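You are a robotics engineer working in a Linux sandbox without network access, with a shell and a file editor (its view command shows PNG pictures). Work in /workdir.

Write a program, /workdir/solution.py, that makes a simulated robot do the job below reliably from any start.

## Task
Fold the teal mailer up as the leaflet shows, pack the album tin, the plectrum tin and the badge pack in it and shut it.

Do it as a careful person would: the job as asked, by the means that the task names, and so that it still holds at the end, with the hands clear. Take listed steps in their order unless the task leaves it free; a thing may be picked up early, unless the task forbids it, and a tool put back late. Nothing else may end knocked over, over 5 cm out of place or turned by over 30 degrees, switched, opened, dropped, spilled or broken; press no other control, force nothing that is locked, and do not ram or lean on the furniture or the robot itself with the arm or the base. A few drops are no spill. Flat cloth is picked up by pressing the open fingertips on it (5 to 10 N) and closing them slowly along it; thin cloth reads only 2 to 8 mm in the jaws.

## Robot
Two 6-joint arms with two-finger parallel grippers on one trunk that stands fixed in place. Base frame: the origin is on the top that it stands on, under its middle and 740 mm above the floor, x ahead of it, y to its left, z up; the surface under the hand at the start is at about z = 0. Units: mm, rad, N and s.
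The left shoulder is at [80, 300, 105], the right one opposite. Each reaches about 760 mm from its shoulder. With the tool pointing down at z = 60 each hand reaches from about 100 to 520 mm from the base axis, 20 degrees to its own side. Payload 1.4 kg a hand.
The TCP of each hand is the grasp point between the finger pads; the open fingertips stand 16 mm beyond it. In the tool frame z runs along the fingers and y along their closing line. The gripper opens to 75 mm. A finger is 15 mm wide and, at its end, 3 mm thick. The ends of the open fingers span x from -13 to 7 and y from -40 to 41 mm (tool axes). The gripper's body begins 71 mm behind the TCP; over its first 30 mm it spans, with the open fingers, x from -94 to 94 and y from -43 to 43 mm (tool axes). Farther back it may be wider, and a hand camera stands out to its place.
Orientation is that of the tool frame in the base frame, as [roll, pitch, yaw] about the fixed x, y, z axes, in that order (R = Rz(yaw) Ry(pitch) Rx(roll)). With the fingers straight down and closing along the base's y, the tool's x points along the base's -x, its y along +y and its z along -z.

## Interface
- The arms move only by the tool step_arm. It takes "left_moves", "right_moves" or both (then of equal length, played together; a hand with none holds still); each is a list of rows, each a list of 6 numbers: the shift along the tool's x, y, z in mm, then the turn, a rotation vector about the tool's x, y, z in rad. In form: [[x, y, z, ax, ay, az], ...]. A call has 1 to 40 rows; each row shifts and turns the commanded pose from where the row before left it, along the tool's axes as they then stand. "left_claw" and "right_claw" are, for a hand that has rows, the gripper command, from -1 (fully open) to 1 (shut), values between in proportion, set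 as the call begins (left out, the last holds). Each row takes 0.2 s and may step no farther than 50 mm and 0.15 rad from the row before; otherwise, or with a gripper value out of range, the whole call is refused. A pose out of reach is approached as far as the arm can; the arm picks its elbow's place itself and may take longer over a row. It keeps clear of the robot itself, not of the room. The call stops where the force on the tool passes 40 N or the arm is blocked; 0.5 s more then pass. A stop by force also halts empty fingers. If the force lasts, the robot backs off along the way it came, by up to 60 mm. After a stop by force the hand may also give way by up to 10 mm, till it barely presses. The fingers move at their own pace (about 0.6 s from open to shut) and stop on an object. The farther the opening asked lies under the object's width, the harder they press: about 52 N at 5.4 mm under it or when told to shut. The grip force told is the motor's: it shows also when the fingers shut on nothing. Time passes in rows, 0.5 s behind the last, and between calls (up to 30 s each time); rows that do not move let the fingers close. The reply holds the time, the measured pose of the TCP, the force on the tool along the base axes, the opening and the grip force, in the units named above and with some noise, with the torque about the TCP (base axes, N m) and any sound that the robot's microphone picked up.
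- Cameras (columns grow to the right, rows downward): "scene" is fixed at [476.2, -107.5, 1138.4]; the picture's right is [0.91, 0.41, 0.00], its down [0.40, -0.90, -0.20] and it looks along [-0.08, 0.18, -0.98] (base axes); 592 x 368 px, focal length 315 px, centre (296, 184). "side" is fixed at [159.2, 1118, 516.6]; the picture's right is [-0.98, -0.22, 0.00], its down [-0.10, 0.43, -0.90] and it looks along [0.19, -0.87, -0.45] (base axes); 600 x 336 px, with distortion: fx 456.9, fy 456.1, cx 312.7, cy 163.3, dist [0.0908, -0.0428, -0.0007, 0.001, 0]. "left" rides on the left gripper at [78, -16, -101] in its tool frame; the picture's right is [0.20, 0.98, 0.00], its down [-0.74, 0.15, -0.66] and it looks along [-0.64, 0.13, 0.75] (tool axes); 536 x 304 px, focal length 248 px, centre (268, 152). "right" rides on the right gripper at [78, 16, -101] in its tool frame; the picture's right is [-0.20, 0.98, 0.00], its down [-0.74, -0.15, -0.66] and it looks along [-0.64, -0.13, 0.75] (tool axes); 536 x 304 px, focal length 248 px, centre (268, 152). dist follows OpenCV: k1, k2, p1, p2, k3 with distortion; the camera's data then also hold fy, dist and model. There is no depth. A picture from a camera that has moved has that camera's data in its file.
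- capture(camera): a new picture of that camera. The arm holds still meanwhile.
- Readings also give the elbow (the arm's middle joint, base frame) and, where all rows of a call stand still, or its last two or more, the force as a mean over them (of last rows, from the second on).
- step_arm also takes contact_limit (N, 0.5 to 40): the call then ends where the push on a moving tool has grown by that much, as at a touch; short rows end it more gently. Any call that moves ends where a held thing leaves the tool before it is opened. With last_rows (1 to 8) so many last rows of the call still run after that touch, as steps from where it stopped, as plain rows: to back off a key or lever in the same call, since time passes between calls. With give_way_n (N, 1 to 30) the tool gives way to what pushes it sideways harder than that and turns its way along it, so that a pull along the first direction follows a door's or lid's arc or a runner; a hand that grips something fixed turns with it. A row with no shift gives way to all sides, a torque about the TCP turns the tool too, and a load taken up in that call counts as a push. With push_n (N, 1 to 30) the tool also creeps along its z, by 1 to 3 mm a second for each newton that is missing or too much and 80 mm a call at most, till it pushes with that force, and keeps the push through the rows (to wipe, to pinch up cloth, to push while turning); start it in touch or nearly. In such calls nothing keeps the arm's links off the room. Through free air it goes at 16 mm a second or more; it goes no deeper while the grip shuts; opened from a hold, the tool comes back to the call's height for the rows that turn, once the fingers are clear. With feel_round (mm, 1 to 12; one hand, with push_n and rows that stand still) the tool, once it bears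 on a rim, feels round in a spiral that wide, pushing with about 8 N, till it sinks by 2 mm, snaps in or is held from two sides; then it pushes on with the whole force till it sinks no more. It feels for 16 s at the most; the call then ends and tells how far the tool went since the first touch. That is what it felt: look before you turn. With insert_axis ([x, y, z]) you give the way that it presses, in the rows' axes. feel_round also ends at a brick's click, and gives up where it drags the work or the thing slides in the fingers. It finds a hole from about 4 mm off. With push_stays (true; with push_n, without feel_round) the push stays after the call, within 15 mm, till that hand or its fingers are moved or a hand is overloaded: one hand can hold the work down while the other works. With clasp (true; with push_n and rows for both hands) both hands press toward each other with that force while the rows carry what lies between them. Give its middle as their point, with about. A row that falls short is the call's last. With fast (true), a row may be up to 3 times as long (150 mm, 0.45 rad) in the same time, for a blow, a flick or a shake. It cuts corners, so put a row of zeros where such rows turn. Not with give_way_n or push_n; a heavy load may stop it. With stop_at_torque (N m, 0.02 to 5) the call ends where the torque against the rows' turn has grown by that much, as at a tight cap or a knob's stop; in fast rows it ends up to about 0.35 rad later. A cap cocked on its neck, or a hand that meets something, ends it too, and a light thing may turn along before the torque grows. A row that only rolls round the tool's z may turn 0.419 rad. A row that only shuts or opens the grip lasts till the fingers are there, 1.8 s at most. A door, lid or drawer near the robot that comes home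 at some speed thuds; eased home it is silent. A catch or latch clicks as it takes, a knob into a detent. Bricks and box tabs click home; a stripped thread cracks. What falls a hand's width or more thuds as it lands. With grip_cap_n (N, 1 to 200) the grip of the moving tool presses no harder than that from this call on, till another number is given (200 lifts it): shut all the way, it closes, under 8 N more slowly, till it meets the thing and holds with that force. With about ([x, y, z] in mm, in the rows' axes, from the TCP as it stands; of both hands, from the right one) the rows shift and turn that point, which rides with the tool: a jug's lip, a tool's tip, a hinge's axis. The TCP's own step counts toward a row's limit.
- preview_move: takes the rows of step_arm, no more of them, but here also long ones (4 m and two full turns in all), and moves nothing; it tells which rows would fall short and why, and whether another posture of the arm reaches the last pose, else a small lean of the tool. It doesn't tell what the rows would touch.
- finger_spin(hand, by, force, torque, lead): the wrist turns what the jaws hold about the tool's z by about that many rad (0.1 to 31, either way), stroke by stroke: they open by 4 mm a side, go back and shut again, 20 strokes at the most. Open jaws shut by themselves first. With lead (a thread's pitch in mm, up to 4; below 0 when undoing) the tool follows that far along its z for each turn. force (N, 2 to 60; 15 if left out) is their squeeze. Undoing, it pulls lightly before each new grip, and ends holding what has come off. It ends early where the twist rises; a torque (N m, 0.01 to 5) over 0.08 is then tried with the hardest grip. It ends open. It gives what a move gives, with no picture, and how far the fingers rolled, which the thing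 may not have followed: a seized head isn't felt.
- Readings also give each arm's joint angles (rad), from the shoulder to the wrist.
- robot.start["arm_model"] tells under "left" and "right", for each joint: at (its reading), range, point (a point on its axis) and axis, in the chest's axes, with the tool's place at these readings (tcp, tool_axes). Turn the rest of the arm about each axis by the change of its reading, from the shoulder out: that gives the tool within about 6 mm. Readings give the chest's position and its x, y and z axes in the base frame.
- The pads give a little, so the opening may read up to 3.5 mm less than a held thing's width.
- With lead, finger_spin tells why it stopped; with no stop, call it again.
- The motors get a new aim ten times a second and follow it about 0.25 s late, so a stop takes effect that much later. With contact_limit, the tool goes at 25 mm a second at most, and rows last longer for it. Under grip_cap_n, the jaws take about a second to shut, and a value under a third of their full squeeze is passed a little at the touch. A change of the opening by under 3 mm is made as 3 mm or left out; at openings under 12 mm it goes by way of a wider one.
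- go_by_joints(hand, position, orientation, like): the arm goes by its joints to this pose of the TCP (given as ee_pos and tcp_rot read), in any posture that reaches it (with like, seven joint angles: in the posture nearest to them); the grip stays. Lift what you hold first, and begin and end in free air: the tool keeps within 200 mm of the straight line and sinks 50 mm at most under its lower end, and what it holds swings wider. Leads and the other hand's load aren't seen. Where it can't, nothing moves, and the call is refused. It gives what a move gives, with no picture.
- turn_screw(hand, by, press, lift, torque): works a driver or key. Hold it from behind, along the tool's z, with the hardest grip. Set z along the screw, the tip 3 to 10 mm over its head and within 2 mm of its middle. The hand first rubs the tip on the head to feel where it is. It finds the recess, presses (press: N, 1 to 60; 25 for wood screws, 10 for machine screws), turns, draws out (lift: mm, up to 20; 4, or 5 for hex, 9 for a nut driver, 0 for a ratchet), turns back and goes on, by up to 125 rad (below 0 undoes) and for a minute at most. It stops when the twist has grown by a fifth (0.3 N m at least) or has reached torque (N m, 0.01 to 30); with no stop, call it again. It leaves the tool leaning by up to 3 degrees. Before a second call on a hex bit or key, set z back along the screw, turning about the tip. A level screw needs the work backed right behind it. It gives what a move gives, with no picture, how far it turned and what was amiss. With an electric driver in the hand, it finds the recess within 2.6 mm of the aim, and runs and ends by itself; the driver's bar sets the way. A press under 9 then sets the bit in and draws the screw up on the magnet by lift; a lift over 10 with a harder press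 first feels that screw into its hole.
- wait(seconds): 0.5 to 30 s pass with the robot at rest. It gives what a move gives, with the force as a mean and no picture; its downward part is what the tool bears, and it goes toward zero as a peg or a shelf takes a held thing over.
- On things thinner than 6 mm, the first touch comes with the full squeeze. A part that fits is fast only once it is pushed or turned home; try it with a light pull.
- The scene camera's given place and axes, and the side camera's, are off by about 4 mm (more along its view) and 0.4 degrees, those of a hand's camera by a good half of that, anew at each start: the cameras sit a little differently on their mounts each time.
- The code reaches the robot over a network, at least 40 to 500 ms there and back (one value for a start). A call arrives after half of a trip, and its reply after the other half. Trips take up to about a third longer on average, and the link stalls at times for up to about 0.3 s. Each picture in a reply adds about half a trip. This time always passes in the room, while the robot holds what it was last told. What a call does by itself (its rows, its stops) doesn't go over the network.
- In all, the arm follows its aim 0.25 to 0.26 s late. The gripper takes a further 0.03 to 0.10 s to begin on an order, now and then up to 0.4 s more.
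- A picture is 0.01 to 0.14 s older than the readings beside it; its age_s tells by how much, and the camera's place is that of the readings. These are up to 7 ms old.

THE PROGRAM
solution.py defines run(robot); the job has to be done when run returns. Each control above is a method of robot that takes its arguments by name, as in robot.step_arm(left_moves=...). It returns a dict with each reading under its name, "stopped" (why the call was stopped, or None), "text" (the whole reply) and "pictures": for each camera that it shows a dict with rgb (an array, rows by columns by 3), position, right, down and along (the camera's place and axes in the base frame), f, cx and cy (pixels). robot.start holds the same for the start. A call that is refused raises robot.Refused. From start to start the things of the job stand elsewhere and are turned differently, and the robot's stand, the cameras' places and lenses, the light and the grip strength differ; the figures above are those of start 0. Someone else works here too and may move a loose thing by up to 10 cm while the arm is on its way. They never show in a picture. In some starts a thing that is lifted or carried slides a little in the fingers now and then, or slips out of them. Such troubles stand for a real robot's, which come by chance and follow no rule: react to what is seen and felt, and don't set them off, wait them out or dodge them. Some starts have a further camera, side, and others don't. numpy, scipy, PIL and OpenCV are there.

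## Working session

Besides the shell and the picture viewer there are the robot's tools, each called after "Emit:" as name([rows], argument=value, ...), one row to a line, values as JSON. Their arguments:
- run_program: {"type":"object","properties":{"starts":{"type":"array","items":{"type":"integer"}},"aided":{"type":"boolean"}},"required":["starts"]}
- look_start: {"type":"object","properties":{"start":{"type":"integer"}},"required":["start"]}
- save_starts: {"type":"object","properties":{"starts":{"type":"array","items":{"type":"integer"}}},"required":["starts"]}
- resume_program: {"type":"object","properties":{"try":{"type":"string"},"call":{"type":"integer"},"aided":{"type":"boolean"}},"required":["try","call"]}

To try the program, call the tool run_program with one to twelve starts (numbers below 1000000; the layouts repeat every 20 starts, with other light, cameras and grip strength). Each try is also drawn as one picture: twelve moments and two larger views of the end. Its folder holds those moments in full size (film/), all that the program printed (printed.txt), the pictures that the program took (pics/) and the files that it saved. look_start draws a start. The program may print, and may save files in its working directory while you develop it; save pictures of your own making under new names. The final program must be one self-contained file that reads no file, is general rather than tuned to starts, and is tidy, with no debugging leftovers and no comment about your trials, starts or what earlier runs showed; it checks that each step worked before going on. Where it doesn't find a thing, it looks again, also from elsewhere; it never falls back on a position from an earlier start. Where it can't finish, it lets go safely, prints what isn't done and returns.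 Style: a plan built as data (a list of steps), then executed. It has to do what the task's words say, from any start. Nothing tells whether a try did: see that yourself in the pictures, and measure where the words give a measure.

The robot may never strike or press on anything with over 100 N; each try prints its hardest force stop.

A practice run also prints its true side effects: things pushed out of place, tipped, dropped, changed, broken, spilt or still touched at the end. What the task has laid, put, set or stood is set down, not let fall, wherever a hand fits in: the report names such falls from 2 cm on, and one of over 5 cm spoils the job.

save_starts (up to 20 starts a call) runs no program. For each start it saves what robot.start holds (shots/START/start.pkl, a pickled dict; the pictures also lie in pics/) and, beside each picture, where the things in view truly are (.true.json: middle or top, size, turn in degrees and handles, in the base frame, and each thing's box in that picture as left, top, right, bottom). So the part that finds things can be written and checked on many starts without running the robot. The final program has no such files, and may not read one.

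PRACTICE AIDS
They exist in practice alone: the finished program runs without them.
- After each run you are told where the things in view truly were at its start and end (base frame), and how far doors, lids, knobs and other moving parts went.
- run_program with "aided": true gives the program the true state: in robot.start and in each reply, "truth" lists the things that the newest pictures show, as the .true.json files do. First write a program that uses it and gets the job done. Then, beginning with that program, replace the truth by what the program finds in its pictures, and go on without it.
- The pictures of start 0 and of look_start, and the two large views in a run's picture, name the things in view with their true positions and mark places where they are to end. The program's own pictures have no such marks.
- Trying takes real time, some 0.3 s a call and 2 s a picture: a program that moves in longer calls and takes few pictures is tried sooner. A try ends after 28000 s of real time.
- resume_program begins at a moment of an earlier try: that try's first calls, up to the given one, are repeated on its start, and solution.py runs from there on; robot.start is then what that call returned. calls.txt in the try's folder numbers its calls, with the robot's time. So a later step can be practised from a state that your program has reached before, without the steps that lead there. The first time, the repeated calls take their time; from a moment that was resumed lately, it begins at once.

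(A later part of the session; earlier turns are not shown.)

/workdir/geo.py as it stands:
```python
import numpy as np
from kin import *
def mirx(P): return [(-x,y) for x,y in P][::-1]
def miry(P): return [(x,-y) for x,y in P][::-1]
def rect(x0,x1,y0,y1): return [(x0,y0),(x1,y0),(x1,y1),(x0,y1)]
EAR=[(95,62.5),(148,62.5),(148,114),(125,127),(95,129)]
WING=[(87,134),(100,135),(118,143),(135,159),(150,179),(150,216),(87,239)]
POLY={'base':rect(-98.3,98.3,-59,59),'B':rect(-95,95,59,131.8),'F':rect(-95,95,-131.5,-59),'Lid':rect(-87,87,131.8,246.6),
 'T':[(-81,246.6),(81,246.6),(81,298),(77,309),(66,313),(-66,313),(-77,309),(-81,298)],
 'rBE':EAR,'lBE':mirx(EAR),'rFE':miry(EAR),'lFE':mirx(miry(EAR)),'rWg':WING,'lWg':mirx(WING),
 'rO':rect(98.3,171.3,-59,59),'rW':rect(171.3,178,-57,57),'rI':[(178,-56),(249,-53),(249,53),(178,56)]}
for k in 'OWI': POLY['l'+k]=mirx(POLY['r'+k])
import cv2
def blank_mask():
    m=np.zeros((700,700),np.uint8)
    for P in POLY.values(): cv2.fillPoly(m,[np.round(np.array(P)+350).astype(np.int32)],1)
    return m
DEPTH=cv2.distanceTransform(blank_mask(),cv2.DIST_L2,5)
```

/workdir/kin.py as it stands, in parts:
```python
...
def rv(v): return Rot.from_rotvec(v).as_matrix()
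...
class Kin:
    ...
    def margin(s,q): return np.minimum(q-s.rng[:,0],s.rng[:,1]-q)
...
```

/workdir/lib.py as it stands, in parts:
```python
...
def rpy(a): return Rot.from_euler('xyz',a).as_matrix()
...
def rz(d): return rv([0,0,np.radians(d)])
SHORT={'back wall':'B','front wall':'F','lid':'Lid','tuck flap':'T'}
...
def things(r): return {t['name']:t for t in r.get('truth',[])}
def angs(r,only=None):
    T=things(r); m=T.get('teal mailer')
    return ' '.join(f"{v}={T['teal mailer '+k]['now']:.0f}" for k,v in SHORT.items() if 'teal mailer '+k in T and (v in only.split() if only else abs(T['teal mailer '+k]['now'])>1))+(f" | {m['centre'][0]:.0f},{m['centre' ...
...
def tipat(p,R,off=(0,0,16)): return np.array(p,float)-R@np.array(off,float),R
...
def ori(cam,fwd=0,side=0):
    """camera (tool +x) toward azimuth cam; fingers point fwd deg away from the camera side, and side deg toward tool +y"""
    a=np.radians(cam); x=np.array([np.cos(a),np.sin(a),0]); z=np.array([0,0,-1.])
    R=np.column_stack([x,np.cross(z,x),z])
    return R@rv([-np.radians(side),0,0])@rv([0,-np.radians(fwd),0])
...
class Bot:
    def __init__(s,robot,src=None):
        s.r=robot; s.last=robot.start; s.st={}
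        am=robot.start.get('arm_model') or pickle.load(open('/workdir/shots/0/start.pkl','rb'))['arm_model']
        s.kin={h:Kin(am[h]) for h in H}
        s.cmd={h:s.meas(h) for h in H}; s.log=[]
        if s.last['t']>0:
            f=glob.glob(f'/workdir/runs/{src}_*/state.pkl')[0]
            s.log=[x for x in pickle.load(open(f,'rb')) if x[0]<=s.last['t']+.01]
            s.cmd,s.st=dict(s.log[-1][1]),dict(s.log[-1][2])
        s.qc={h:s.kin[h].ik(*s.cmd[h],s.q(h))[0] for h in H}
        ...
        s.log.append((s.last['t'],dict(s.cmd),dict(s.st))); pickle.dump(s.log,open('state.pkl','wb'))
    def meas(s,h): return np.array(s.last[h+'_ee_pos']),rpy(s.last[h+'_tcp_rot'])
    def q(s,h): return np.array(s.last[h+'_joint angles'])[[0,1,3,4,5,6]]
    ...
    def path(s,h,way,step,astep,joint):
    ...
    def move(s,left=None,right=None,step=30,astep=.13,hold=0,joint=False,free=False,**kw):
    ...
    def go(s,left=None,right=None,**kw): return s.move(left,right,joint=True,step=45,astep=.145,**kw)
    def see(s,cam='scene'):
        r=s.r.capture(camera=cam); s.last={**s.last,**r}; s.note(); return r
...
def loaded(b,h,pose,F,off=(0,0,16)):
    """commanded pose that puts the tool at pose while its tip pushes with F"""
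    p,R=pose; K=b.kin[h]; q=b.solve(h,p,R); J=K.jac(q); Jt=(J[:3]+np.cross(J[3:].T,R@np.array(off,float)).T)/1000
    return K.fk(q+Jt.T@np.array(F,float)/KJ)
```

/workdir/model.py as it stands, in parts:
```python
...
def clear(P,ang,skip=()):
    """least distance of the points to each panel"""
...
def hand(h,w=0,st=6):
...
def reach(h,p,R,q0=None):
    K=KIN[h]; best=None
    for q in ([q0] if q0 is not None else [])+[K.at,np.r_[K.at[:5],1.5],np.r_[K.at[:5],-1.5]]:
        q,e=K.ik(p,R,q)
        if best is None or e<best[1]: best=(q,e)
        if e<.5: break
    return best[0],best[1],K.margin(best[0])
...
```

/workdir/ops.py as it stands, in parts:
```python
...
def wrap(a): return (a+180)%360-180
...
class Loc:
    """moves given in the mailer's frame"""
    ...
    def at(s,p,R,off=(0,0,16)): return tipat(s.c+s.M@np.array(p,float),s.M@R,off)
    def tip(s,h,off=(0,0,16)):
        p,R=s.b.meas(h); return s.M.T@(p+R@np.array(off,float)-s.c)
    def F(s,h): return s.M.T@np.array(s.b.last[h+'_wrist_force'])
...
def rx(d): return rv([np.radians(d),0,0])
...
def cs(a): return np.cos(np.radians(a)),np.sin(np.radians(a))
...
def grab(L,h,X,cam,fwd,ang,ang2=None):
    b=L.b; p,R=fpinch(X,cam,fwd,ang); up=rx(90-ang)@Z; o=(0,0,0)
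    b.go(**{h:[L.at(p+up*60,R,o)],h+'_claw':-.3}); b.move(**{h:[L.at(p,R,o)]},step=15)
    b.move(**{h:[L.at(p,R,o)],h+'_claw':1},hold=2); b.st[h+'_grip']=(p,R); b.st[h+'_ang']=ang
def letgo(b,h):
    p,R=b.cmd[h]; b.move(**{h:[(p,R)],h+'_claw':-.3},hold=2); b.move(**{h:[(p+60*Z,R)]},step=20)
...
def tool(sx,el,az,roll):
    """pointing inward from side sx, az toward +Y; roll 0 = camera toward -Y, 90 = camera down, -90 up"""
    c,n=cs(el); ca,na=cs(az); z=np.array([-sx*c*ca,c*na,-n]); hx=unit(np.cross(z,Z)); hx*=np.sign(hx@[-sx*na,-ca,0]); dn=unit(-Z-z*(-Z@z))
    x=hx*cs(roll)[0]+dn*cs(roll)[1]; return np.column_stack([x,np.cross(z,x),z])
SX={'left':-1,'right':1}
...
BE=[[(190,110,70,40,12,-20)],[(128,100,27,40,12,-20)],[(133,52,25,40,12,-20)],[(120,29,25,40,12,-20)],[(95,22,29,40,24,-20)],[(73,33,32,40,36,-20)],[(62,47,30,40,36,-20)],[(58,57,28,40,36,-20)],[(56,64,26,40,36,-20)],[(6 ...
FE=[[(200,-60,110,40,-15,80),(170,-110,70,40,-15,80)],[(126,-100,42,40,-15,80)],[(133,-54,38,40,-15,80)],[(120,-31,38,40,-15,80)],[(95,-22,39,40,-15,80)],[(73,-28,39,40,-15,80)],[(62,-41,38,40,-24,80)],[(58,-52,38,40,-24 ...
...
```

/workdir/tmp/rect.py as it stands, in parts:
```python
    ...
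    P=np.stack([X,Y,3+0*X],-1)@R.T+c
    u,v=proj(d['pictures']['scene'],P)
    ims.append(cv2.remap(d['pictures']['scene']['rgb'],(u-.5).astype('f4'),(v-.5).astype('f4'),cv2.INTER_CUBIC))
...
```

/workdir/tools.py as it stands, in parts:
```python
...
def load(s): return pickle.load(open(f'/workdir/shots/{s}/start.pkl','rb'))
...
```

Emit:
resume_program(try="039_start0", call=221, aided=true)

```text
start 0: the program ran to its end; ended at 400 s after 50 calls; force stops 0; side effects: none; picture: runs/043_start0/film.png
truly, at the start (base frame, mm): teal mailer middle [213.0, 84.0, 2.0], turned -88.0 degrees; album tin middle [390.0, -226.0, 8.0], turned -145.0 degrees; teal mailer inside top [217.0, 84.0, 3.0], turned -88.0 degrees; plectrum tin middle [542.0, -287.0, 8.0], turned -101.0 degrees; badge pack middle [487.0, -135.0, 8.0], turned 1.0 degrees; teal mailer left lid wing middle [398.0, 205.0, 2.0], turned to 0.0 degrees (shut 90.0, open 0.0); teal mailer left back ear middle [302.0, 209.0, 2.0], turned to 0.0 degrees (shut 90.0, open 0.0); teal mailer left inner wall middle [205.0, 298.0, 2.0], turned to 0.0 degrees (shut 90.0, open 0.0); teal mailer left wall top middle [206.0, 259.0, 2.0], turned to 0.0 degrees (shut 90.0, open 0.0); teal mailer lid middle [402.0, 91.0, 2.0], turned to -0.0 degrees (shut 90.0, open 0.0); teal mailer left outer wall middle [208.0, 219.0, 2.0], turned to -0.0 degrees (shut 90.0, open 0.0); teal mailer tuck flap middle [492.0, 94.0, 2.0], turned to -0.0 degrees (shut 90.0, open 0.0); teal mailer back wall middle [308.0, 87.0, 2.0], turned to -0.0 degrees (shut 90.0, open 0.0); teal mailer right inner wall middle [220.0, -130.0, 2.0], turned to 0.0 degrees (shut 90.0, open 0.0); teal mailer right lid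 wing middle [406.0, -23.0, 2.0], turned to 0.0 degrees (shut 90.0, open 0.0); teal mailer right wall top middle [219.0, -91.0, 2.0], turned to 0.0 degrees (shut 90.0, open 0.0)
truly, at the end (base frame, mm): teal mailer middle [317.0, 5.0, 2.0], turned -86.0 degrees; album tin middle [231.0, -420.0, 8.0], turned -180.0 degrees; teal mailer inside top [321.0, 5.0, 3.0], turned -86.0 degrees; plectrum tin middle [437.0, -417.0, 8.0], turned -177.0 degrees; badge pack middle [333.0, -421.0, 8.0], turned 0.0 degrees; teal mailer right wall top middle [324.0, -90.0, 75.0], turned to 80.6 degrees (shut 90.0, open 0.0); teal mailer left wall top middle [310.0, 100.0, 75.0], turned to 80.3 degrees (shut 90.0, open 0.0); teal mailer left lid wing middle [371.0, 124.0, 132.0], turned to 0.3 degrees (shut 90.0, open 0.0); teal mailer front wall middle [258.0, 0.0, 38.0], turned to 88.8 degrees (shut 90.0, open 0.0); teal mailer right inner wall middle [324.0, -86.0, 40.0], turned to 98.7 degrees (shut 90.0, open 0.0); teal mailer right outer wall middle [325.0, -93.0, 38.0], turned to 89.7 degrees (shut 90.0, open 0.0); teal mailer left outer wall middle [309.0, 103.0, 38.0], turned to 89.7 degrees (shut 90.0, open 0.0); teal mailer left front ear middle [277.0, 97.0, 37.0], turned to 89.5 degrees (shut 90.0, open 0.0); teal mailer left inner wall middle [310.0, 96.0, 40.0], turned to 99.1 degrees (shut 90.0, open 0.0); teal mailer right back ear middle [357.0, -87.0, 37.0], turned to 89.5 degrees (shut 90.0, open 0.0); teal mailer left back ear middle [343.0, 102.0, 37.0], turned to 89.5 degrees (shut 90.0, open 0.0)
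truly, parts that move: teal mailer left lid wing turns from 90 (shut) to 0 (open) degrees: 0 at the start, 0 to 0.3 on the way, 0.3 at the end; teal mailer left back ear turns from 90 (shut) to 0 (open) degrees: 0 at the start, 0 to 90 on the way, 89.5 at the end; teal mailer left inner wall turns from 90 (shut) to 0 (open) degrees: 0 at the start, 0 to 106.3 on the way, 99.1 at the end; teal mailer left wall top turns from 90 (shut) to 0 (open) degrees: 0 at the start, 0 to 98.4 on the way, 80.3 at the end; teal mailer lid turns from 90 (shut) to 0 (open) degrees: -0 at the start, -1.2 to -0 on the way, -1.1 at the end; teal mailer left outer wall turns from 90 (shut) to 0 (open) degrees: -0 at the start, -0 to 90.3 on the way, 89.7 at the end; teal mailer tuck flap turns from 90 (shut) to 0 (open) degrees: -0 at the start, -0 to -0 on the way, -0 at the end; teal mailer back wall turns from 90 (shut) to 0 (open) degrees: -0 at the start, -0 to 88 on the way, 88 at the end
342.8 ['heard: click, click']
24 [101.  -20.5  22.5] w 9.2 19.7 F [ 0.4  0.3 22.3] B=88 F=89 rO=90 rW=80 rI=100 | 313,1,2 -86 t0
open [ 97.5 -14.   28.8] w 37.0 0.1 F [ 0.6 -1.1 -1.3] B=88 F=89 rO=90 rW=80 rI=99 | 313,1,2 -86 t0
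away [149.2  -7.5 128.2] w 37.0 0.1 F [-2.3  1.1  0.7] B=88 F=89 rO=90 rW=80 rI=99 | 313,1,2 -86 t0
grab r [ 47.1 -56.2  49.3] F[0.5 1.6 4.1] B=88 F=89 Lid=-1 lFE=78 rFE=90 rO=90 rW=80 rI=99 rWg=1 | 314,1,2 -86 t0
B=88 F=89 Lid=-1 lFE=78 rFE=90 rO=90 rW=80 rI=99 rWg=1 | 314,1,2 -86 t0
(50, 65, 80, 90, 98) B [ 87.2 -17.  126.4] w 75.0 F [ 1.7 -0.3  0.9] F=88 lBE=90 lFE=90 lO=90 lW=6 lI=6 rFE=90 rO=90 rW=80 rI=99 | 317,2,3 -86 t1
('top', 30) B [ 72.4 -14.2 126.1] w 75.0 F [1.2 2.  4.6] F=88 lBE=90 lFE=90 lO=90 lW=15 lI=13 rFE=90 rO=90 rW=80 rI=99 | 319,0,3 -87 t1
('top', 50) B [ 55.7 -13.9 114.5] w 75.0 F [ 3.6 -2.2 -1.4] F=88 lBE=90 lFE=90 lO=90 lW=38 lI=14 rFE=90 rO=90 rW=80 rI=99 | 319,-1,2 -87 t0
('top', 70) B [ 44.9 -14.2  99.3] w 75.0 F [ 3.1 -2.6  0.7] F=88 lBE=90 lFE=90 lO=90 lW=61 lI=13 rFE=90 rO=90 rW=80 rI=99 | 319,-1,2 -87 t0
('top', 90) B [ 42.8 -14.5  79.5] w 75.0 F [ 4.7 -2.2 -0.7] F=88 lBE=89 lFE=89 lO=89 lW=89 lI=11 rFE=90 rO=90 rW=80 rI=99 | 319,-1,2 -87 t0
('down', 44, 65) B [ 47.2 -15.5  66.5] w 75.0 F [ 4.1 -2.6  0.4] F=88 lBE=89 lFE=89 lO=88 lW=93 lI=25 rFE=90 rO=90 rW=80 rI=99 | 319,-1,2 -87 t0
('down', 45, 52) B [ 49.2 -14.6  57.4] w 75.0 F [-1.8  2.1  5.5] F=88 lBE=89 lFE=89 lO=89 lW=98 lI=32 rBE=90 rFE=90 rO=90 rW=80 rI=99 | 319,-1,2 -87 t0
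('down', 49, 38) B [ 49.7 -14.4  42.3] w 75.0 F [-2.   0.1  2.9] F=88 lBE=89 lFE=89 lO=89 lW=98 lI=46 rBE=90 rFE=90 rO=90 rW=80 rI=99 | 319,-1,2 -87 t0
('down', 56, 25) B [ 56.1 -15.8  27.6] w 75.0 F [-3.1 -0.2  3.3] F=88 lBE=90 lFE=90 lO=89 lW=98 lI=60 rBE=90 rFE=90 rO=90 rW=80 rI=99 | 319,-1,2 -87 t0
full [ 88.2 -14.4  31.6] w 8.5 52.2 F [ 0.6 -1.3  0.4] F=88 lO=90 lW=74 lI=106 | 319,6,4 -86 t1
light [ 87.8 -15.   31.6] w 9.2 17.1 F [-0.1 -0.2  0.8] F=88 lO=90 lW=79 lI=102 | 318,5,3 -86 t1
SOUND 391.0
NOTE 391.0 ['heard: click, click']
16 [ 87.7 -18.5  27.5] w 9.2 17.5 F [-3.4  0.6 15.8] F=88 lO=90 lW=80 lI=100 | 317,5,2 -85 t0
open [ 92.3 -14.7  29.7] w 37.0 0.1 F [ 0.3 -1.1 -1.5] F=88 lO=90 lW=80 lI=99 | 317,5,2 -85 t0
away [150.4 -11.5 131.2] w 37.0 0.1 F [-1.8  1.4  1.5] F=88 lO=90 lW=80 lI=99 | 317,5,2 -86 t0
F=88 lFE=90 lO=90 lW=80 lI=99 rBE=90 rFE=90 rO=90 rW=81 rI=99 | 317,5,2 -86 t0
F=89 lFE=90 lO=90 lW=80 lI=99 rBE=90 rFE=90 rO=90 rW=81 rI=99 | 317,5,2 -86 t0
```

```bash
cd /workdir
cat > tmp/chk.py <<'E'
import sys; sys.path.insert(0,'/workdir')
from ops import *
import model
BOX=dict(F=88,B=88,**{s+k:v for s in 'lr' for k,v in dict(FE=90,BE=90,O=90,W=80,I=100).items()})
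C=np.array([310,0,0.]); M=rz(-90)
def chk(tag,h,p,R,w=0,off=(0,0,16),ang={},c=C,Mx=M,q0=None,n=3):
    pw,Rw=tipat(c+Mx@np.array(p,float),Mx@R,off); q,e,mg=model.reach(h,pw,Rw,q0)
    d=model.clear((pw+model.hand(h,w)@Rw.T-c)@Mx,{**BOX,**ang}); ks=sorted(d,key=d.get)[:n]
    print(tag,'e%.0f'%e,'mg %.2f j%d'%(mg.min(),mg.argmin()+1),*[f'{k}:{d[k]:.0f}' for k in ks]); return q
if __name__=='__main__':
    for el in (10,20,30):
      for ro in (90,-90):
        print('wing el',el,'roll',ro)
        for a in (-20,45,90,135):
            c,s=cs(a); chk(f'  a{a}','right',(87+48*c,64-48*s,138),tool(1,el,0,ro),75,(0,37.5*np.sign((tool(1,el,0,ro)[:,1])@[0,-1,0]),16),dict(rWg=max(a+8,0),T=75))
    print('tuck')
    for el in (0,10,20):
        for T in (13,50,90,135):
            c,s=cs(T); R=rx(T)@tool(1,el,0,90)
            chk(f'  el{el} T{T}','right',(60,66-40*s,189+40*c),R,3,(0,0,0),dict(T=T))
            R=rx(T)@tool(1,el,0,-90)
            chk(f'     up','right',(60,66-40*s,189+40*c),R,3,(0,0,0),dict(T=T))
    print('pack')
    for f in (20,25,30):
        for Y in (-12,-6,0): chk(f'  f{f} Y{Y}','right',(0,Y,8),ori(-90,f),64)
E
python tmp/chk.py
```

```text
wing el 10 roll 90
  a-20 e0 mg 0.14 j5 rWg:7 Lid:44 table:61
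  a45 e0 mg 0.14 j5 rWg:2 Lid:46 rO:60
  a90 e0 mg 0.19 j5 rWg:4 Lid:25 T:40
  a135 e0 mg 0.25 j5 rWg:4 T:14 Lid:32
wing el 10 roll -90
  a-20 e0 mg 0.15 j5 rWg:7 Lid:44 table:59
  a45 e0 mg 0.14 j5 rWg:2 Lid:46 table:59
  a90 e0 mg 0.03 j6 rWg:4 Lid:25 rO:44
  a135 e67 mg 0.00 j6 rWg:4 rW:28 rO:28
wing el 20 roll 90
  a-20 e0 mg 0.32 j5 rWg:6 Lid:43 T:64
  a45 e0 mg 0.32 j5 rWg:1 Lid:45 T:59
  a90 e0 mg 0.36 j5 rWg:2 Lid:25 T:33
  a135 e0 mg 0.41 j5 rWg:4 T:4 Lid:32
wing el 20 roll -90
  a-20 e0 mg 0.32 j5 rWg:6 Lid:43 T:65
  a45 e0 mg 0.31 j5 rWg:1 Lid:45 rO:60
  a90 e0 mg 0.24 j6 rWg:3 Lid:25 T:48
  a135 e4 mg 0.00 j6 rWg:4 Lid:32 T:36
wing el 30 roll 90
  a-20 e0 mg 0.41 j4 rWg:6 Lid:42 T:60
  a45 e0 mg 0.50 j5 rWg:0 Lid:44 T:53
  a90 e0 mg 0.54 j5 rWg:1 T:24 Lid:25
  a135 e0 mg 0.58 j5 T:-8 rWg:3 Lid:32
wing el 30 roll -90
  a-20 e0 mg 0.47 j4 rWg:6 Lid:42 T:65
  a45 e0 mg 0.49 j5 rWg:1 Lid:44 rO:61
  a90 e0 mg 0.27 j6 rWg:2 Lid:25 T:46
  a135 e0 mg 0.09 j6 rWg:3 T:27 Lid:32
tuck
  el0 T13 e0 mg 0.21 j5 T:-33 rWg:3 Lid:29
     up e173 mg 0.00 j6 T:-32 rWg:-29 Lid:1
  el0 T50 e0 mg 0.25 j5 T:-33 rWg:5 Lid:29
     up e42 mg 0.00 j6 T:-32 rWg:-24 Lid:1
  el0 T90 e0 mg 0.27 j5 T:-33 rWg:26 Lid:28
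     up e0 mg 0.19 j5 T:-32 rWg:-8 Lid:-1
  el0 T135 e60 mg 0.00 j6 T:-33 rWg:-21 Lid:8
     up e0 mg 0.19 j5 T:-32 rWg:-23 Lid:-16
  el10 T13 e0 mg 0.33 j5 T:-31 rWg:17 Lid:29
     up e56 mg 0.00 j6 T:-32 rWg:-15 Lid:7
  el10 T50 e0 mg 0.46 j5 T:-31 rWg:14 Lid:28
     up e0 mg 0.08 j6 T:-32 rWg:-11 Lid:7
  el10 T90 e0 mg 0.27 j3 T:-32 rWg:19 Lid:28
     up e0 mg 0.37 j5 T:-33 rWg:-16 Lid:6
  el10 T135 e137 mg 0.00 j4 T:-31 rWg:-23 rO:-0
     up e10 mg 0.00 j4 T:-32 rWg:-23 Lid:-8
  el20 T13 e0 mg 0.50 j5 T:-33 Lid:26 rWg:32
     up e5 mg 0.00 j6 T:-32 rWg:1 Lid:14
  el20 T50 e0 mg 0.65 j3 T:-32 Lid:26 rWg:29
     up e0 mg 0.19 j6 T:-31 rWg:-5 Lid:13
  el20 T90 e0 mg 0.21 j3 T:-32 rWg:21 Lid:26
     up e0 mg 0.44 j3 T:-31 rWg:-2 Lid:13
  el20 T135 e287 mg 0.00 j3 T:-32 rO:-25 rI:-24
     up e91 mg 0.00 j4 T:-31 rWg:-20 Lid:2
pack
  f20 Y-12 e0 mg 0.75 j4 base:3 table:6 F:12
  f20 Y-6 e0 mg 0.75 j4 base:3 table:6 Lid:6
  f20 Y0 e0 mg 0.75 j4 Lid:-0 base:3 table:6
  f25 Y-12 e0 mg 0.83 j4 base:2 table:5 F:5
  f25 Y-6 e0 mg 0.83 j4 base:2 table:5 F:11
  f25 Y0 e0 mg 0.83 j4 base:2 table:5 Lid:9
  f30 Y-12 e0 mg 0.90 j4 F:-4 base:2 table:5
  f30 Y-6 e0 mg 0.90 j4 base:2 table:5 F:5
  f30 Y0 e0 mg 0.91 j4 base:2 table:5 F:11
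```

```bash
cd /workdir; cat >> ops.py <<'E'
def pack(b):
    h='right'
    for i,(name,wd) in enumerate([('album tin',56),('plectrum tin',48),('badge pack',45)]):
        t=things(b.see())[name]; L=Loc(b); yaw=180+wrap(2*t['yaw'])/2; R=ori(yaw,25); p=np.array([*t['centre'][:2],5.])+rz(yaw)@[5,0,0]
        b.go(right=[tipat(p+100*Z,R)],right_claw=-1); b.move(right=[tipat(p,R)],step=15); b.move(right=[tipat(p,R)],right_claw=1,hold=3)
        print(name,b.last['right_gripper_width'],b.last['right_wrist_force'])
        b.move(right=[tipat(p+115*Z,R)]); R2=ori(-90,25); z=9+16*i
        b.go(right=[L.at((100,-45,115),R2),L.at((0,-45,115),R2)]); b.move(right=[L.at((0,-12,85),R2),L.at((0,-4,60),R2),L.at((0,-4,z),R2)],step=15); L.rep('down',h)
        b.move(right=[L.at((0,-4,z),R2)],right_claw=1-(wd+10)/37.5,hold=3)
        b.move(right=[L.at((0,-4,60),R2),L.at((0,-12,85),R2),L.at((0,-45,115),R2)]); b.go(right=[L.at((170,-60,130),R2)])
        t=things(b.see()).get(name); print(t and (L.M.T@(t['centre']-L.c),t['yaw']-L.yaw),angs(b.last,'F'))
def wing(L,h,el=15,z=130,Y0=64):
    b=L.b; sx=SX[h]; R=tool(sx,el,0,90); off=(0,37.5*np.sign(R[:,1]@[0,-1,0]),16)
    P=lambda a,r=48: L.at((sx*(87+r*cs(a)[0]),Y0-r*cs(a)[1],z),R,off)
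    rep=lambda tag: print(tag,L.tip(h,off)*[sx,1,1],'w',b.last[h+'_gripper_width'],'F',L.F(h)*[sx,1,1],angs(b.last,'B Lid T lWg rWg'))
    b.go(**{h:[L.at((sx*210,0,z+30),R,off),L.at((sx*190,Y0+25,z),R,off)],h+'_claw':-1})
    b.move(**{h:[P(-28,52)]},step=20)
    for aa in ((0,20,45),(70,90),(110,125,135)): b.move(**{h:[P(a) for a in aa]},step=14); rep(aa[-1])
    b.move(**{h:[L.at((sx*55,Y0-3,z),R)],h+'_claw':1},hold=4); rep('pinch'); b.st[h+'_wing']=(R,off,z,Y0)
def unwing(L,h):
    b=L.b; sx=SX[h]; R,off,z,Y0=b.st[h+'_wing']
    b.move(**{h:[L.at((sx*55,Y0-12,z),R)],h+'_claw':-1},hold=3)
    b.move(**{h:[L.at((sx*95,Y0-45,z),R,off),L.at((sx*170,Y0-45,z),R,off)]},step=20); print('unwing',angs(b.see()))
def tuck(L,h,Y0=66,X=50,top=145):
    b=L.b; sx=SX[h]
    def P(a,r=48):
        c,n=cs(a); return L.at((sx*X,Y0-r*n+5*c,189+r*c+5*n),tool(sx,25,np.interp(a,[0,140],[-22,28]),np.interp(a,[0,70,140],[40,80,110])))
    b.go(**{h:[L.at((sx*190,0,200),tool(sx,25,-10,40)),L.at((sx*150,Y0+50,240),tool(sx,25,-22,40))],h+'_claw':1})
    b.move(**{h:[P(-22,52)]},step=20)
    for aa in ((0,20,45),(70,90),(110,125),(135,top)): b.move(**{h:[P(a) for a in aa]},step=14); L.rep(aa[-1],h)
    p,R=b.cmd[h]; b.move(**{h:[(p+L.M@[10*sx,-50,0],R),(p+L.M@[130*sx,-60,10],R)]},step=20); print('tuck',angs(b.see()))
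E
cat > solution.py <<'E'
import sys
sys.path.insert(0,'/workdir')
from ops import *
def run(robot):
    b=Bot(robot,'043'); L=Loc(b)
    b.go(left=[L.at((-220,-20,150),tool(-1,40,0,60))],right=[L.at((170,-80,130),ori(-90,25))])
    pack(b); L=Loc(b)
    grab(L,'right',55,0,30,88); L=Loc(b)
    wing(L,'left'); letgo(b,'right'); L=Loc(b); b.go(right=[L.at((170,-60,150),tool(1,40,0,40))])
    tuck(L,'right'); L=Loc(b)
    wing(L,'right'); unwing(L,'right'); unwing(L,'left'); b.see('side')
E
tail -3 runs/043_start0/calls.txt
```

```text
269 398.0 s step_arm
270 399.3 s step_arm
271 399.5 s capture
```

Emit:
resume_program(try="043_start0", call=271, aided=true)

```text
start 0: the program crashed; ended at 463 s after 43 calls; force stops 0; side effects: mo box front is still touched; picture: runs/044_start0/film.png
truly, at the start (base frame, mm): teal mailer middle [213.0, 84.0, 2.0], turned -88.0 degrees; album tin middle [390.0, -226.0, 8.0], turned -145.0 degrees; teal mailer inside top [217.0, 84.0, 3.0], turned -88.0 degrees; plectrum tin middle [542.0, -287.0, 8.0], turned -101.0 degrees; badge pack middle [487.0, -135.0, 8.0], turned 1.0 degrees; teal mailer left lid wing middle [398.0, 205.0, 2.0], turned to 0.0 degrees (shut 90.0, open 0.0); teal mailer left back ear middle [302.0, 209.0, 2.0], turned to 0.0 degrees (shut 90.0, open 0.0); teal mailer left inner wall middle [205.0, 298.0, 2.0], turned to 0.0 degrees (shut 90.0, open 0.0); teal mailer left wall top middle [206.0, 259.0, 2.0], turned to 0.0 degrees (shut 90.0, open 0.0); teal mailer lid middle [402.0, 91.0, 2.0], turned to -0.0 degrees (shut 90.0, open 0.0); teal mailer left outer wall middle [208.0, 219.0, 2.0], turned to -0.0 degrees (shut 90.0, open 0.0); teal mailer tuck flap middle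 [492.0, 94.0, 2.0], turned to -0.0 degrees (shut 90.0, open 0.0); teal mailer back wall middle [308.0, 87.0, 2.0], turned to -0.0 degrees (shut 90.0, open 0.0); teal mailer right inner wall middle [220.0, -130.0, 2.0], turned to 0.0 degrees (shut 90.0, open 0.0); teal mailer right lid wing middle [406.0, -23.0, 2.0], turned to 0.0 degrees (shut 90.0, open 0.0); teal mailer right wall top middle [219.0, -91.0, 2.0], turned to 0.0 degrees (shut 90.0, open 0.0)
truly, at the end (base frame, mm): teal mailer middle [317.0, 4.0, 2.0], turned -86.0 degrees; album tin middle [319.0, 8.0, 11.0], turned -176.0 degrees; teal mailer inside top [321.0, 5.0, 3.0], turned -86.0 degrees; plectrum tin middle [444.0, -318.0, 8.0], turned -177.0 degrees; badge pack middle [319.0, 7.0, 27.0], turned 4.0 degrees; teal mailer right front ear middle [290.0, -93.0, 37.0], turned to 89.5 degrees (shut 90.0, open 0.0); teal mailer front wall middle [257.0, 1.0, 38.0], turned to 88.9 degrees (shut 90.0, open 0.0); teal mailer right wall top middle [323.0, -91.0, 76.0], turned to 80.7 degrees (shut 90.0, open 0.0); teal mailer right inner wall middle [323.0, -87.0, 40.0], turned to 98.7 degrees (shut 90.0, open 0.0); teal mailer right outer wall middle [323.0, -94.0, 39.0], turned to 89.7 degrees (shut 90.0, open 0.0); teal mailer back wall middle [376.0, 8.0, 39.0], turned to 89.0 degrees (shut 90.0, open 0.0); teal mailer left lid wing middle [371.0, 122.0, 133.0], turned to 0.3 degrees (shut 90.0, open 0.0); teal mailer lid middle [379.0, 8.0, 133.0], turned to -1.2 degrees (shut 90.0, open 0.0); teal mailer right lid wing middle [385.0, -106.0, 133.0], turned to 1.3 degrees (shut 90.0, open 0.0); teal mailer left front ear middle [278.0, 97.0, 37.0], turned to 89.5 degrees (shut 90.0, open 0.0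); teal mailer left inner wall middle [311.0, 96.0, 40.0], turned to 99.0 degrees (shut 90.0, open 0.0)
truly, parts that move: teal mailer left lid wing turns from 90 (shut) to 0 (open) degrees: 0 at the start, 0 to 0.3 on the way, 0.3 at the end; teal mailer left back ear turns from 90 (shut) to 0 (open) degrees: 0 at the start, 0 to 90 on the way, 89.5 at the end; teal mailer left inner wall turns from 90 (shut) to 0 (open) degrees: 0 at the start, 0 to 106.3 on the way, 99 at the end; teal mailer left wall top turns from 90 (shut) to 0 (open) degrees: 0 at the start, 0 to 98.4 on the way, 80.3 at the end; teal mailer lid turns from 90 (shut) to 0 (open) degrees: -0 at the start, -1.4 to -0 on the way, -1.2 at the end; teal mailer left outer wall turns from 90 (shut) to 0 (open) degrees: -0 at the start, -0 to 90.3 on the way, 89.7 at the end; teal mailer tuck flap turns from 90 (shut) to 0 (open) degrees: -0 at the start, -0 to 11.4 on the way, 11.4 at the end; teal mailer back wall turns from 90 (shut) to 0 (open) degrees: -0 at the start, -0 to 89 on the way, 89 at the end
album tin 55.0 [0.6, -0.7, 4.1]
down r [-0.4 -1.1 16.9] F[ 1.3 -1.5  2.6] B=89 F=89 lBE=90 lFE=90 lO=90 lW=80 lI=99 rFE=90 rO=90 rW=81 rI=99 | 317,5,2 -86 t0
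(array([-3.9,  2.3, 11. ]), -90.0)  | 317,5,2 -86 t0
plectrum tin 0.0 [-0.2, -0.1, -0.1]
down r [ 1.6 -0.7 32.9] F[-0.2 -0.4  1.7] B=89 F=89 lBE=90 lFE=90 lO=90 lW=80 lI=99 rFE=90 rO=90 rW=81 rI=99 | 317,5,2 -86 t0
(array([331.1, 104.2,   8. ]), -91.0)  | 317,5,2 -86 t0
badge pack 42.6 [-0.3, 0.5, 2.6]
down r [ 1.2 -2.5 49.4] F[-3.   1.2  2.1] B=89 F=89 Lid=-1 lFE=90 lO=90 lW=80 lI=99 rFE=90 rO=90 rW=81 rI=99 | 317,5,2 -86 t0
(array([-1.9,  1.1, 27. ]), 91.0)  | 317,5,2 -86 t0
IK left 42 [338.7 231.5 164.1] [2.3 1.8 1.3 0.  0.3 0. ]
Traceback (most recent call last):
  File "solution.py", line 9, in run
    wing(L,'left'); letgo(b,'right'); L=Loc(b); b.go(right=[L.at((170,-60,150),tool(1,40,0,40))])
    ~~~~^^^^^^^^^^
  File "/workdir/ops.py", line 251, in wing
    b.go(**{h:[L.at((sx*210,0,z+30),R,off),L.at((sx*190,Y0+25,z),R,off)],h+'_claw':-1})
    ~~~~^^^^^^^^^^^^^^^^^^^^^^^^^^^^^^^^^^^^^^^^^^^^^^^^^^^^^^^^^^^^^^^^^^^^^^^^^^^^^^^
  File "/workdir/lib.py", line 113, in go
    def go(s,left=None,right=None,**kw): return s.move(left,right,joint=True,step=45,astep=.145,**kw)
                                                ~~~~~~^^^^^^^^^^^^^^^^^^^^^^^^^^^^^^^^^^^^^^^^^^^^^^^
  File "/workdir/lib.py", line 77, in move
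    P={h:s.path(h,w,step,astep,joint) for h,w in zip(H,(left,right)) if w is not None}
         ~~~~~~^^^^^^^^^^^^^^^^^^^^^^
  File "/workdir/lib.py", line 63, in path
    p1=np.array(p1,float); q1=s.solve(h,p1,R1)
                              ~~~~~~~^^^^^^^^^
  File "/workdir/lib.py", line 58, in solve
    if best[1]>25: raise RuntimeError('unreachable')
                   ^^^^^^^^^^^^^^^^^^^^^^^^^^^^^^^^^
RuntimeError: unreachable
```

```bash
cd /workdir
cat > tmp/dry.py <<'E'
import sys,os; sys.path.insert(0,'/workdir'); os.chdir('/tmp')
from ops import *
import lib
INV={v:k for k,v in SHORT.items()}
class Fake:
    def __init__(s,ang,c=(310,0),yaw=-90):
        s.start=pickle.load(open('/workdir/shots/0/start.pkl','rb')); s.ang=ang; s.c=c; s.yaw=yaw
        s.pose={h:(np.array(s.start[h+'_ee_pos']),rpy(s.start[h+'_tcp_rot'])) for h in H}; s.start={**s.start,**s.rep()}; s.start['t']=0
    def rep(s):
        r={k:v for k,v in s.start.items() if k!='pictures'}
        for h in H: r[h+'_ee_pos']=s.pose[h][0]; r[h+'_tcp_rot']=Rot.from_matrix(s.pose[h][1]).as_euler('xyz')
        r['truth']=[dict(name='teal mailer',centre=[*s.c,2],yaw=s.yaw,tilt=0)]+[dict(name='teal mailer '+INV[k],now=v) for k,v in s.ang.items()]
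        r.update(text='t: 1',stopped=None,t=1); return r
    def capture(s,camera): return s.rep()
    def step_arm(s,**k):
        for h in H:
            for r in k.get(h+'_moves',[]): p,R=s.pose[h]; s.pose[h]=(p+R@r[:3],R@rv(r[3:]))
            if h+'_claw' in k: s.start[h+'_gripper_width']=37.5*(1-k[h+'_claw'])
        return s.rep()
BOX=dict(F=88,B=88,**{s+k:v for s in 'lr' for k,v in dict(FE=90,BE=90,O=90,W=80,I=100).items()})
def dry(ang=BOX,**k):
    b=Bot(Fake(dict(ang),**k)); old=b.solve
    def solve(h,p,R):
        try: q=old(h,p,R)
        except RuntimeError: return b.qc[h]
        m=b.kin[h].margin(q)
        if m.min()<.1: print('  margin',h,'j',m.argmin()+1,round(m.min(),2),np.array(p))
        return q
    b.solve=solve; Loc.rep=lambda *a:None
    return b
E
python - <<'E'
s=open('/workdir/ops.py').read()
s=s.replace("L.at((sx*210,0,z+30),R,off),L.at((sx*190,Y0+25,z),R,off)]","L.at((sx*190,-10,z+10),tool(sx,35,25,70),off),L.at((sx*175,Y0+25,z),tool(sx,el+8,15,90),off)]")
s=s.replace("L.at((sx*170,Y0-45,z),R,off)","L.at((sx*150,Y0-45,z),tool(sx,el+10,10,90),off)").replace("def wing(L,h,el=15","def wing(L,h,el=20")
open('/workdir/ops.py','w').write(s)
E
cat > tmp/t.py <<'E'
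from dry import *
b=dry(c=(317,5),yaw=-86); L=Loc(b)
b.go(left=[L.at((-220,-20,150),tool(-1,40,0,60))],right=[L.at((170,-80,130),ori(-90,25))])
grab(L,'right',55,0,30,88)
wing(L,'left'); letgo(b,'right'); b.go(right=[L.at((170,-60,150),tool(1,40,0,40))])
tuck(L,'right'); wing(L,'right'); unwing(L,'right'); unwing(L,'left')
E
cd tmp; python t.py | cut -c1-100
```

```text
  margin left j 4 0.08 [280.8 235.3 160.3]
45 [120.9  30.1 130. ] w 75.0 F [ 0.4 -0.4  0.5] B=88 | 317,5,2 -86 t0
90 [ 87.  16. 130.] w 75.0 F [ 0.4 -0.4  0.5] B=88 | 317,5,2 -86 t0
135 [ 53.1  30.1 130. ] w 75.0 F [ 0.4 -0.4  0.5] B=88 | 317,5,2 -86 t0
pinch [ 55.   23.5 130. ] w 0.0 F [ 0.4 -0.4  0.5] B=88 | 317,5,2 -86 t0
IK right 186 [ 333.8 -198.6  206.8] [2.5 1.6 1.  0.  0.5 0.7]
IK right 247 [ 449.5 -149.6  246.8] [2.7 1.1 0.  0.  0.5 0.7]
IK right 154 [416.7 -51.6 242.1] [2.7 1.  0.  0.  0.4 1.1]
IK right 190 [397.7 -53.  243.8] [2.7 1.3 0.5 0.1 0.4 1.1]
IK right 87 [379.3 -54.8 242.6] [2.7 1.4 0.6 0.  0.4 1.1]
tuck B=88 F=88 lBE=90 lFE=90 lO=90 lW=80 lI=100 rBE=90 rFE=90 rO=90 rW=80 rI=100 | 317,5,2 -86 t0
45 [120.9  30.1 130. ] w 75.0 F [-0.3  0.5  0.2] B=88 | 317,5,2 -86 t0
90 [ 87.  16. 130.] w 75.0 F [-0.3  0.5  0.2] B=88 | 317,5,2 -86 t0
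135 [ 53.1  30.1 130. ] w 75.0 F [-0.3  0.5  0.2] B=88 | 317,5,2 -86 t0
pinch [ 55.   23.5 130. ] w 0.0 F [-0.3  0.5  0.2] B=88 | 317,5,2 -86 t0Traceback (most recent call last):
  File "/workdir/tmp/t.py", line 6, in <module>
    tuck(L,'right'); wing(L,'right'); unwing(L,'right'); unwing(L,'left')
                                      ~~~~~~^^^^^^^^^^^
  File "/workdir/ops.py", line 258, in unwing
    b.move(**{h:[L.at((sx*95,Y0-45,z),R,off),L.at((sx*150,Y0-45,z),tool(sx,el+10,10,90),off)]},step=20); print('unwing',angs(b.see()))
                                                                           ^^
NameError: name 'el' is not defined
```

```bash
cd /workdir; python - <<'E'
s=open('/workdir/ops.py').read()
i=s.index("def unwing")
s=s[:i]+'''HL=np.array([0,60.5,74.5])
def lidp(L,lam,p,R,off=(0,0,16)): return L.at(HL+rx(lam)@(np.array(p,float)-HL),rx(lam)@R,off)
def lidpt(lam,p): return HL+rx(lam)@(np.array(p,float)-HL)
def shut(L,z=134):
    b=L.b; R,off,_,Y0=b.st['left_wing']; rep=lambda t: print(t,'l',L.tip('left'),L.F('left'),'r',L.tip('right'),L.F('right'),angs(b.last,'B Lid T lWg rWg'))
    LP=lambda lam: lidp(L,lam,(-55,Y0-3,z),R)
    W=lambda a,lam=0,r=46: L.at(lidpt(lam,(87+r*cs(a)[0]+4*cs(a)[1],Y0-r*cs(a)[1]+4*cs(a)[0],z)),tool(1,30,np.interp(a,[-25,90],[0,15]),70))
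    b.go(right=[L.at((150,-60,150),tool(1,45,20,50)),L.at((190,20,z+10),tool(1,35,25,70)),L.at((175,Y0+25,z),tool(1,30,15,70))],right_claw=1)
    b.move(right=[W(-28,0,52)],step=20)
    b.move(right=[W(a) for a in (0,20,45,70,90,112)],step=14); rep('wing')
    for ll in ((5,10,15,20),(25,30,35,40)):
        b.move(left=[LP(l) for l in ll],right=[W(112,l) for l in ll],step=25); rep(ll[-1])
    p,Rr=b.cmd['right']; b.move(right=[(p+L.M@[70,-10,25],Rr)],left=[LP(45)],step=20); rep('wing in')
    def T(t,lam,r=42):
        d=lam+t; return L.at(lidpt(lam,(25,60.5-r*cs(t)[1]+4*cs(t)[0],189.3+r*cs(t)[0]+4*cs(t)[1])),tool(1,np.interp(d,[50,170],[52,30]),np.interp(d,[50,170],[35,55]),90))
    b.go(right=[L.at((130,-70,200),tool(1,45,35,90)),T(-20,45,50)])
    for tt in ((10,30,50),(70,90),(105,122)): b.move(right=[T(t,45) for t in tt],step=14); rep(('T',tt[-1]))
    b.move(left=[LP(l) for l in (50,55,60,64)],right=[T(122,l,r) for l,r in ((50,42),(55,42),(60,40),(64,38))],step=25); rep('in'); b.see('right'); b.see('side')
    R3=tool(1,55,40,90); p,Rr=b.cmd['right']
    b.move(right=[(p+L.M@[0,-35,25],Rr),L.at((30,-60,160),R3),L.at(lidpt(45,(30,64,170)),R3),L.at(lidpt(64,(30,64,170)),R3)],step=20); rep('top')
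    b.move(left=[lidp(L,64,(-55,Y0+5,z),R)],left_claw=.45,hold=3); rep('open')
    b.move(left=[lidp(L,64,(-125,Y0+5,z+25),R)],step=15); rep('out')
    b.go(left=[L.at((-190,-20,150),tool(-1,40,20,90))])
    for l in (72,80,88): b.move(right=[L.at(lidpt(l,(30,64,170)),R3)],step=10); rep(l)
    b.move(right=[loaded(b,'right',L.at(lidpt(90,(30,64,170)),R3),-12*Z)],step=5,hold=1); rep('press')
    b.move(right=[L.at((30,-40,100),R3),L.at((120,-60,160),R3)],step=10); rep('off')
'''
open('/workdir/ops.py','w').write(s)
E
cat > tmp/t.py <<'E'
from dry import *
b=dry(c=(317,5),yaw=-86); L=Loc(b)
b.go(left=[L.at((-220,-20,150),tool(-1,40,0,60))],right=[L.at((170,-80,130),ori(-90,25))])
grab(L,'right',55,0,30,88)
wing(L,'left',z=134); letgo(b,'right'); shut(L)
E
cd tmp; python t.py | cut -c1-70
```

```text
  margin left j 4 0.08 [280.8 235.3 160.3]
45 [120.9  30.1 134. ] w 75.0 F [ 0.4 -0.4  0.5] B=88 | 317,5,2 -86 t0
90 [ 87.  16. 134.] w 75.0 F [ 0.4 -0.4  0.5] B=88 | 317,5,2 -86 t0
135 [ 53.1  30.1 134. ] w 75.0 F [ 0.4 -0.4  0.5] B=88 | 317,5,2 -86 t
pinch [ 55.   23.5 134. ] w 0.0 F [ 0.4 -0.4  0.5] B=88 | 317,5,2 -86 
wing l [-55.  61. 134.] [-0.4 -0.4  0.5] r [ 73.5  19.9 134. ] [-0.3  
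20 l [-55.   40.6 130.6] [-0.4 -0.4  0.5] r [ 73.5   2.  116.5] [-0.3 
40 l [-55.   22.6 120.4] [-0.4 -0.4  0.5] r [73.5 -8.9 94. ] [-0.3  0.
wing in l [-55.   18.8 116.9] [-0.4 -0.4  0.5] r [143.5 -18.9 119. ] [
('T', 50) l [-55.   18.8 116.9] [-0.4 -0.4  0.5] r [ 25.  -62.9 156. ]
('T', 90) l [-55.   18.8 116.9] [-0.4 -0.4  0.5] r [ 25.  -53.2 128.8]
('T', 122) l [-55.   18.8 116.9] [-0.4 -0.4  0.5] r [ 25.  -34.  115.7
  margin left j 3 0.08 [314.4  75.  103.4]
in l [-55.    7.2 101. ] [-0.4 -0.4  0.5] r [ 25.  -42.7  86.6] [-0.3 
top l [-55.    7.2 101. ] [-0.4 -0.4  0.5] r [ 30.  -23.8 119.5] [-0.3
open l [-55.   10.7 108.2] [-0.4 -0.4  0.5] r [ 30.  -23.8 119.5] [-0.
  margin left j 3 0.02 [290.6 143.5 121.6]
out l [-125.   -11.7  119.2] [-0.4 -0.4  0.5] r [ 30.  -23.8 119.5] [-
72 l [-190.  -20.  150.] [-0.4 -0.4  0.5] r [ 30.  -29.2 107.3] [-0.3 
80 l [-190.  -20.  150.] [-0.4 -0.4  0.5] r [ 30.  -32.9  94.5] [-0.3 
88 l [-190.  -20.  150.] [-0.4 -0.4  0.5] r [ 30.  -34.8  81.3] [-0.3 
press l [-190.  -20.  150.] [-0.4 -0.4  0.5] r [ 67.9 -70.6  34.3] [-0
off l [-190.  -20.  150.] [-0.4 -0.4  0.5] r [120. -60. 160.] [-0.3  0
```

```bash
cd /workdir; cat > solution.py <<'E'
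import sys
sys.path.insert(0,'/workdir')
from ops import *
def run(robot):
    b=Bot(robot,'044'); L=Loc(b)
    wing(L,'left',z=134); letgo(b,'right'); L=Loc(b); shut(L); b.see('side'); print(angs(b.see()))
E
tail -2 runs/044_start0/calls.txt
```

```text
313 462.4 s step_arm
314 462.4 s capture
```

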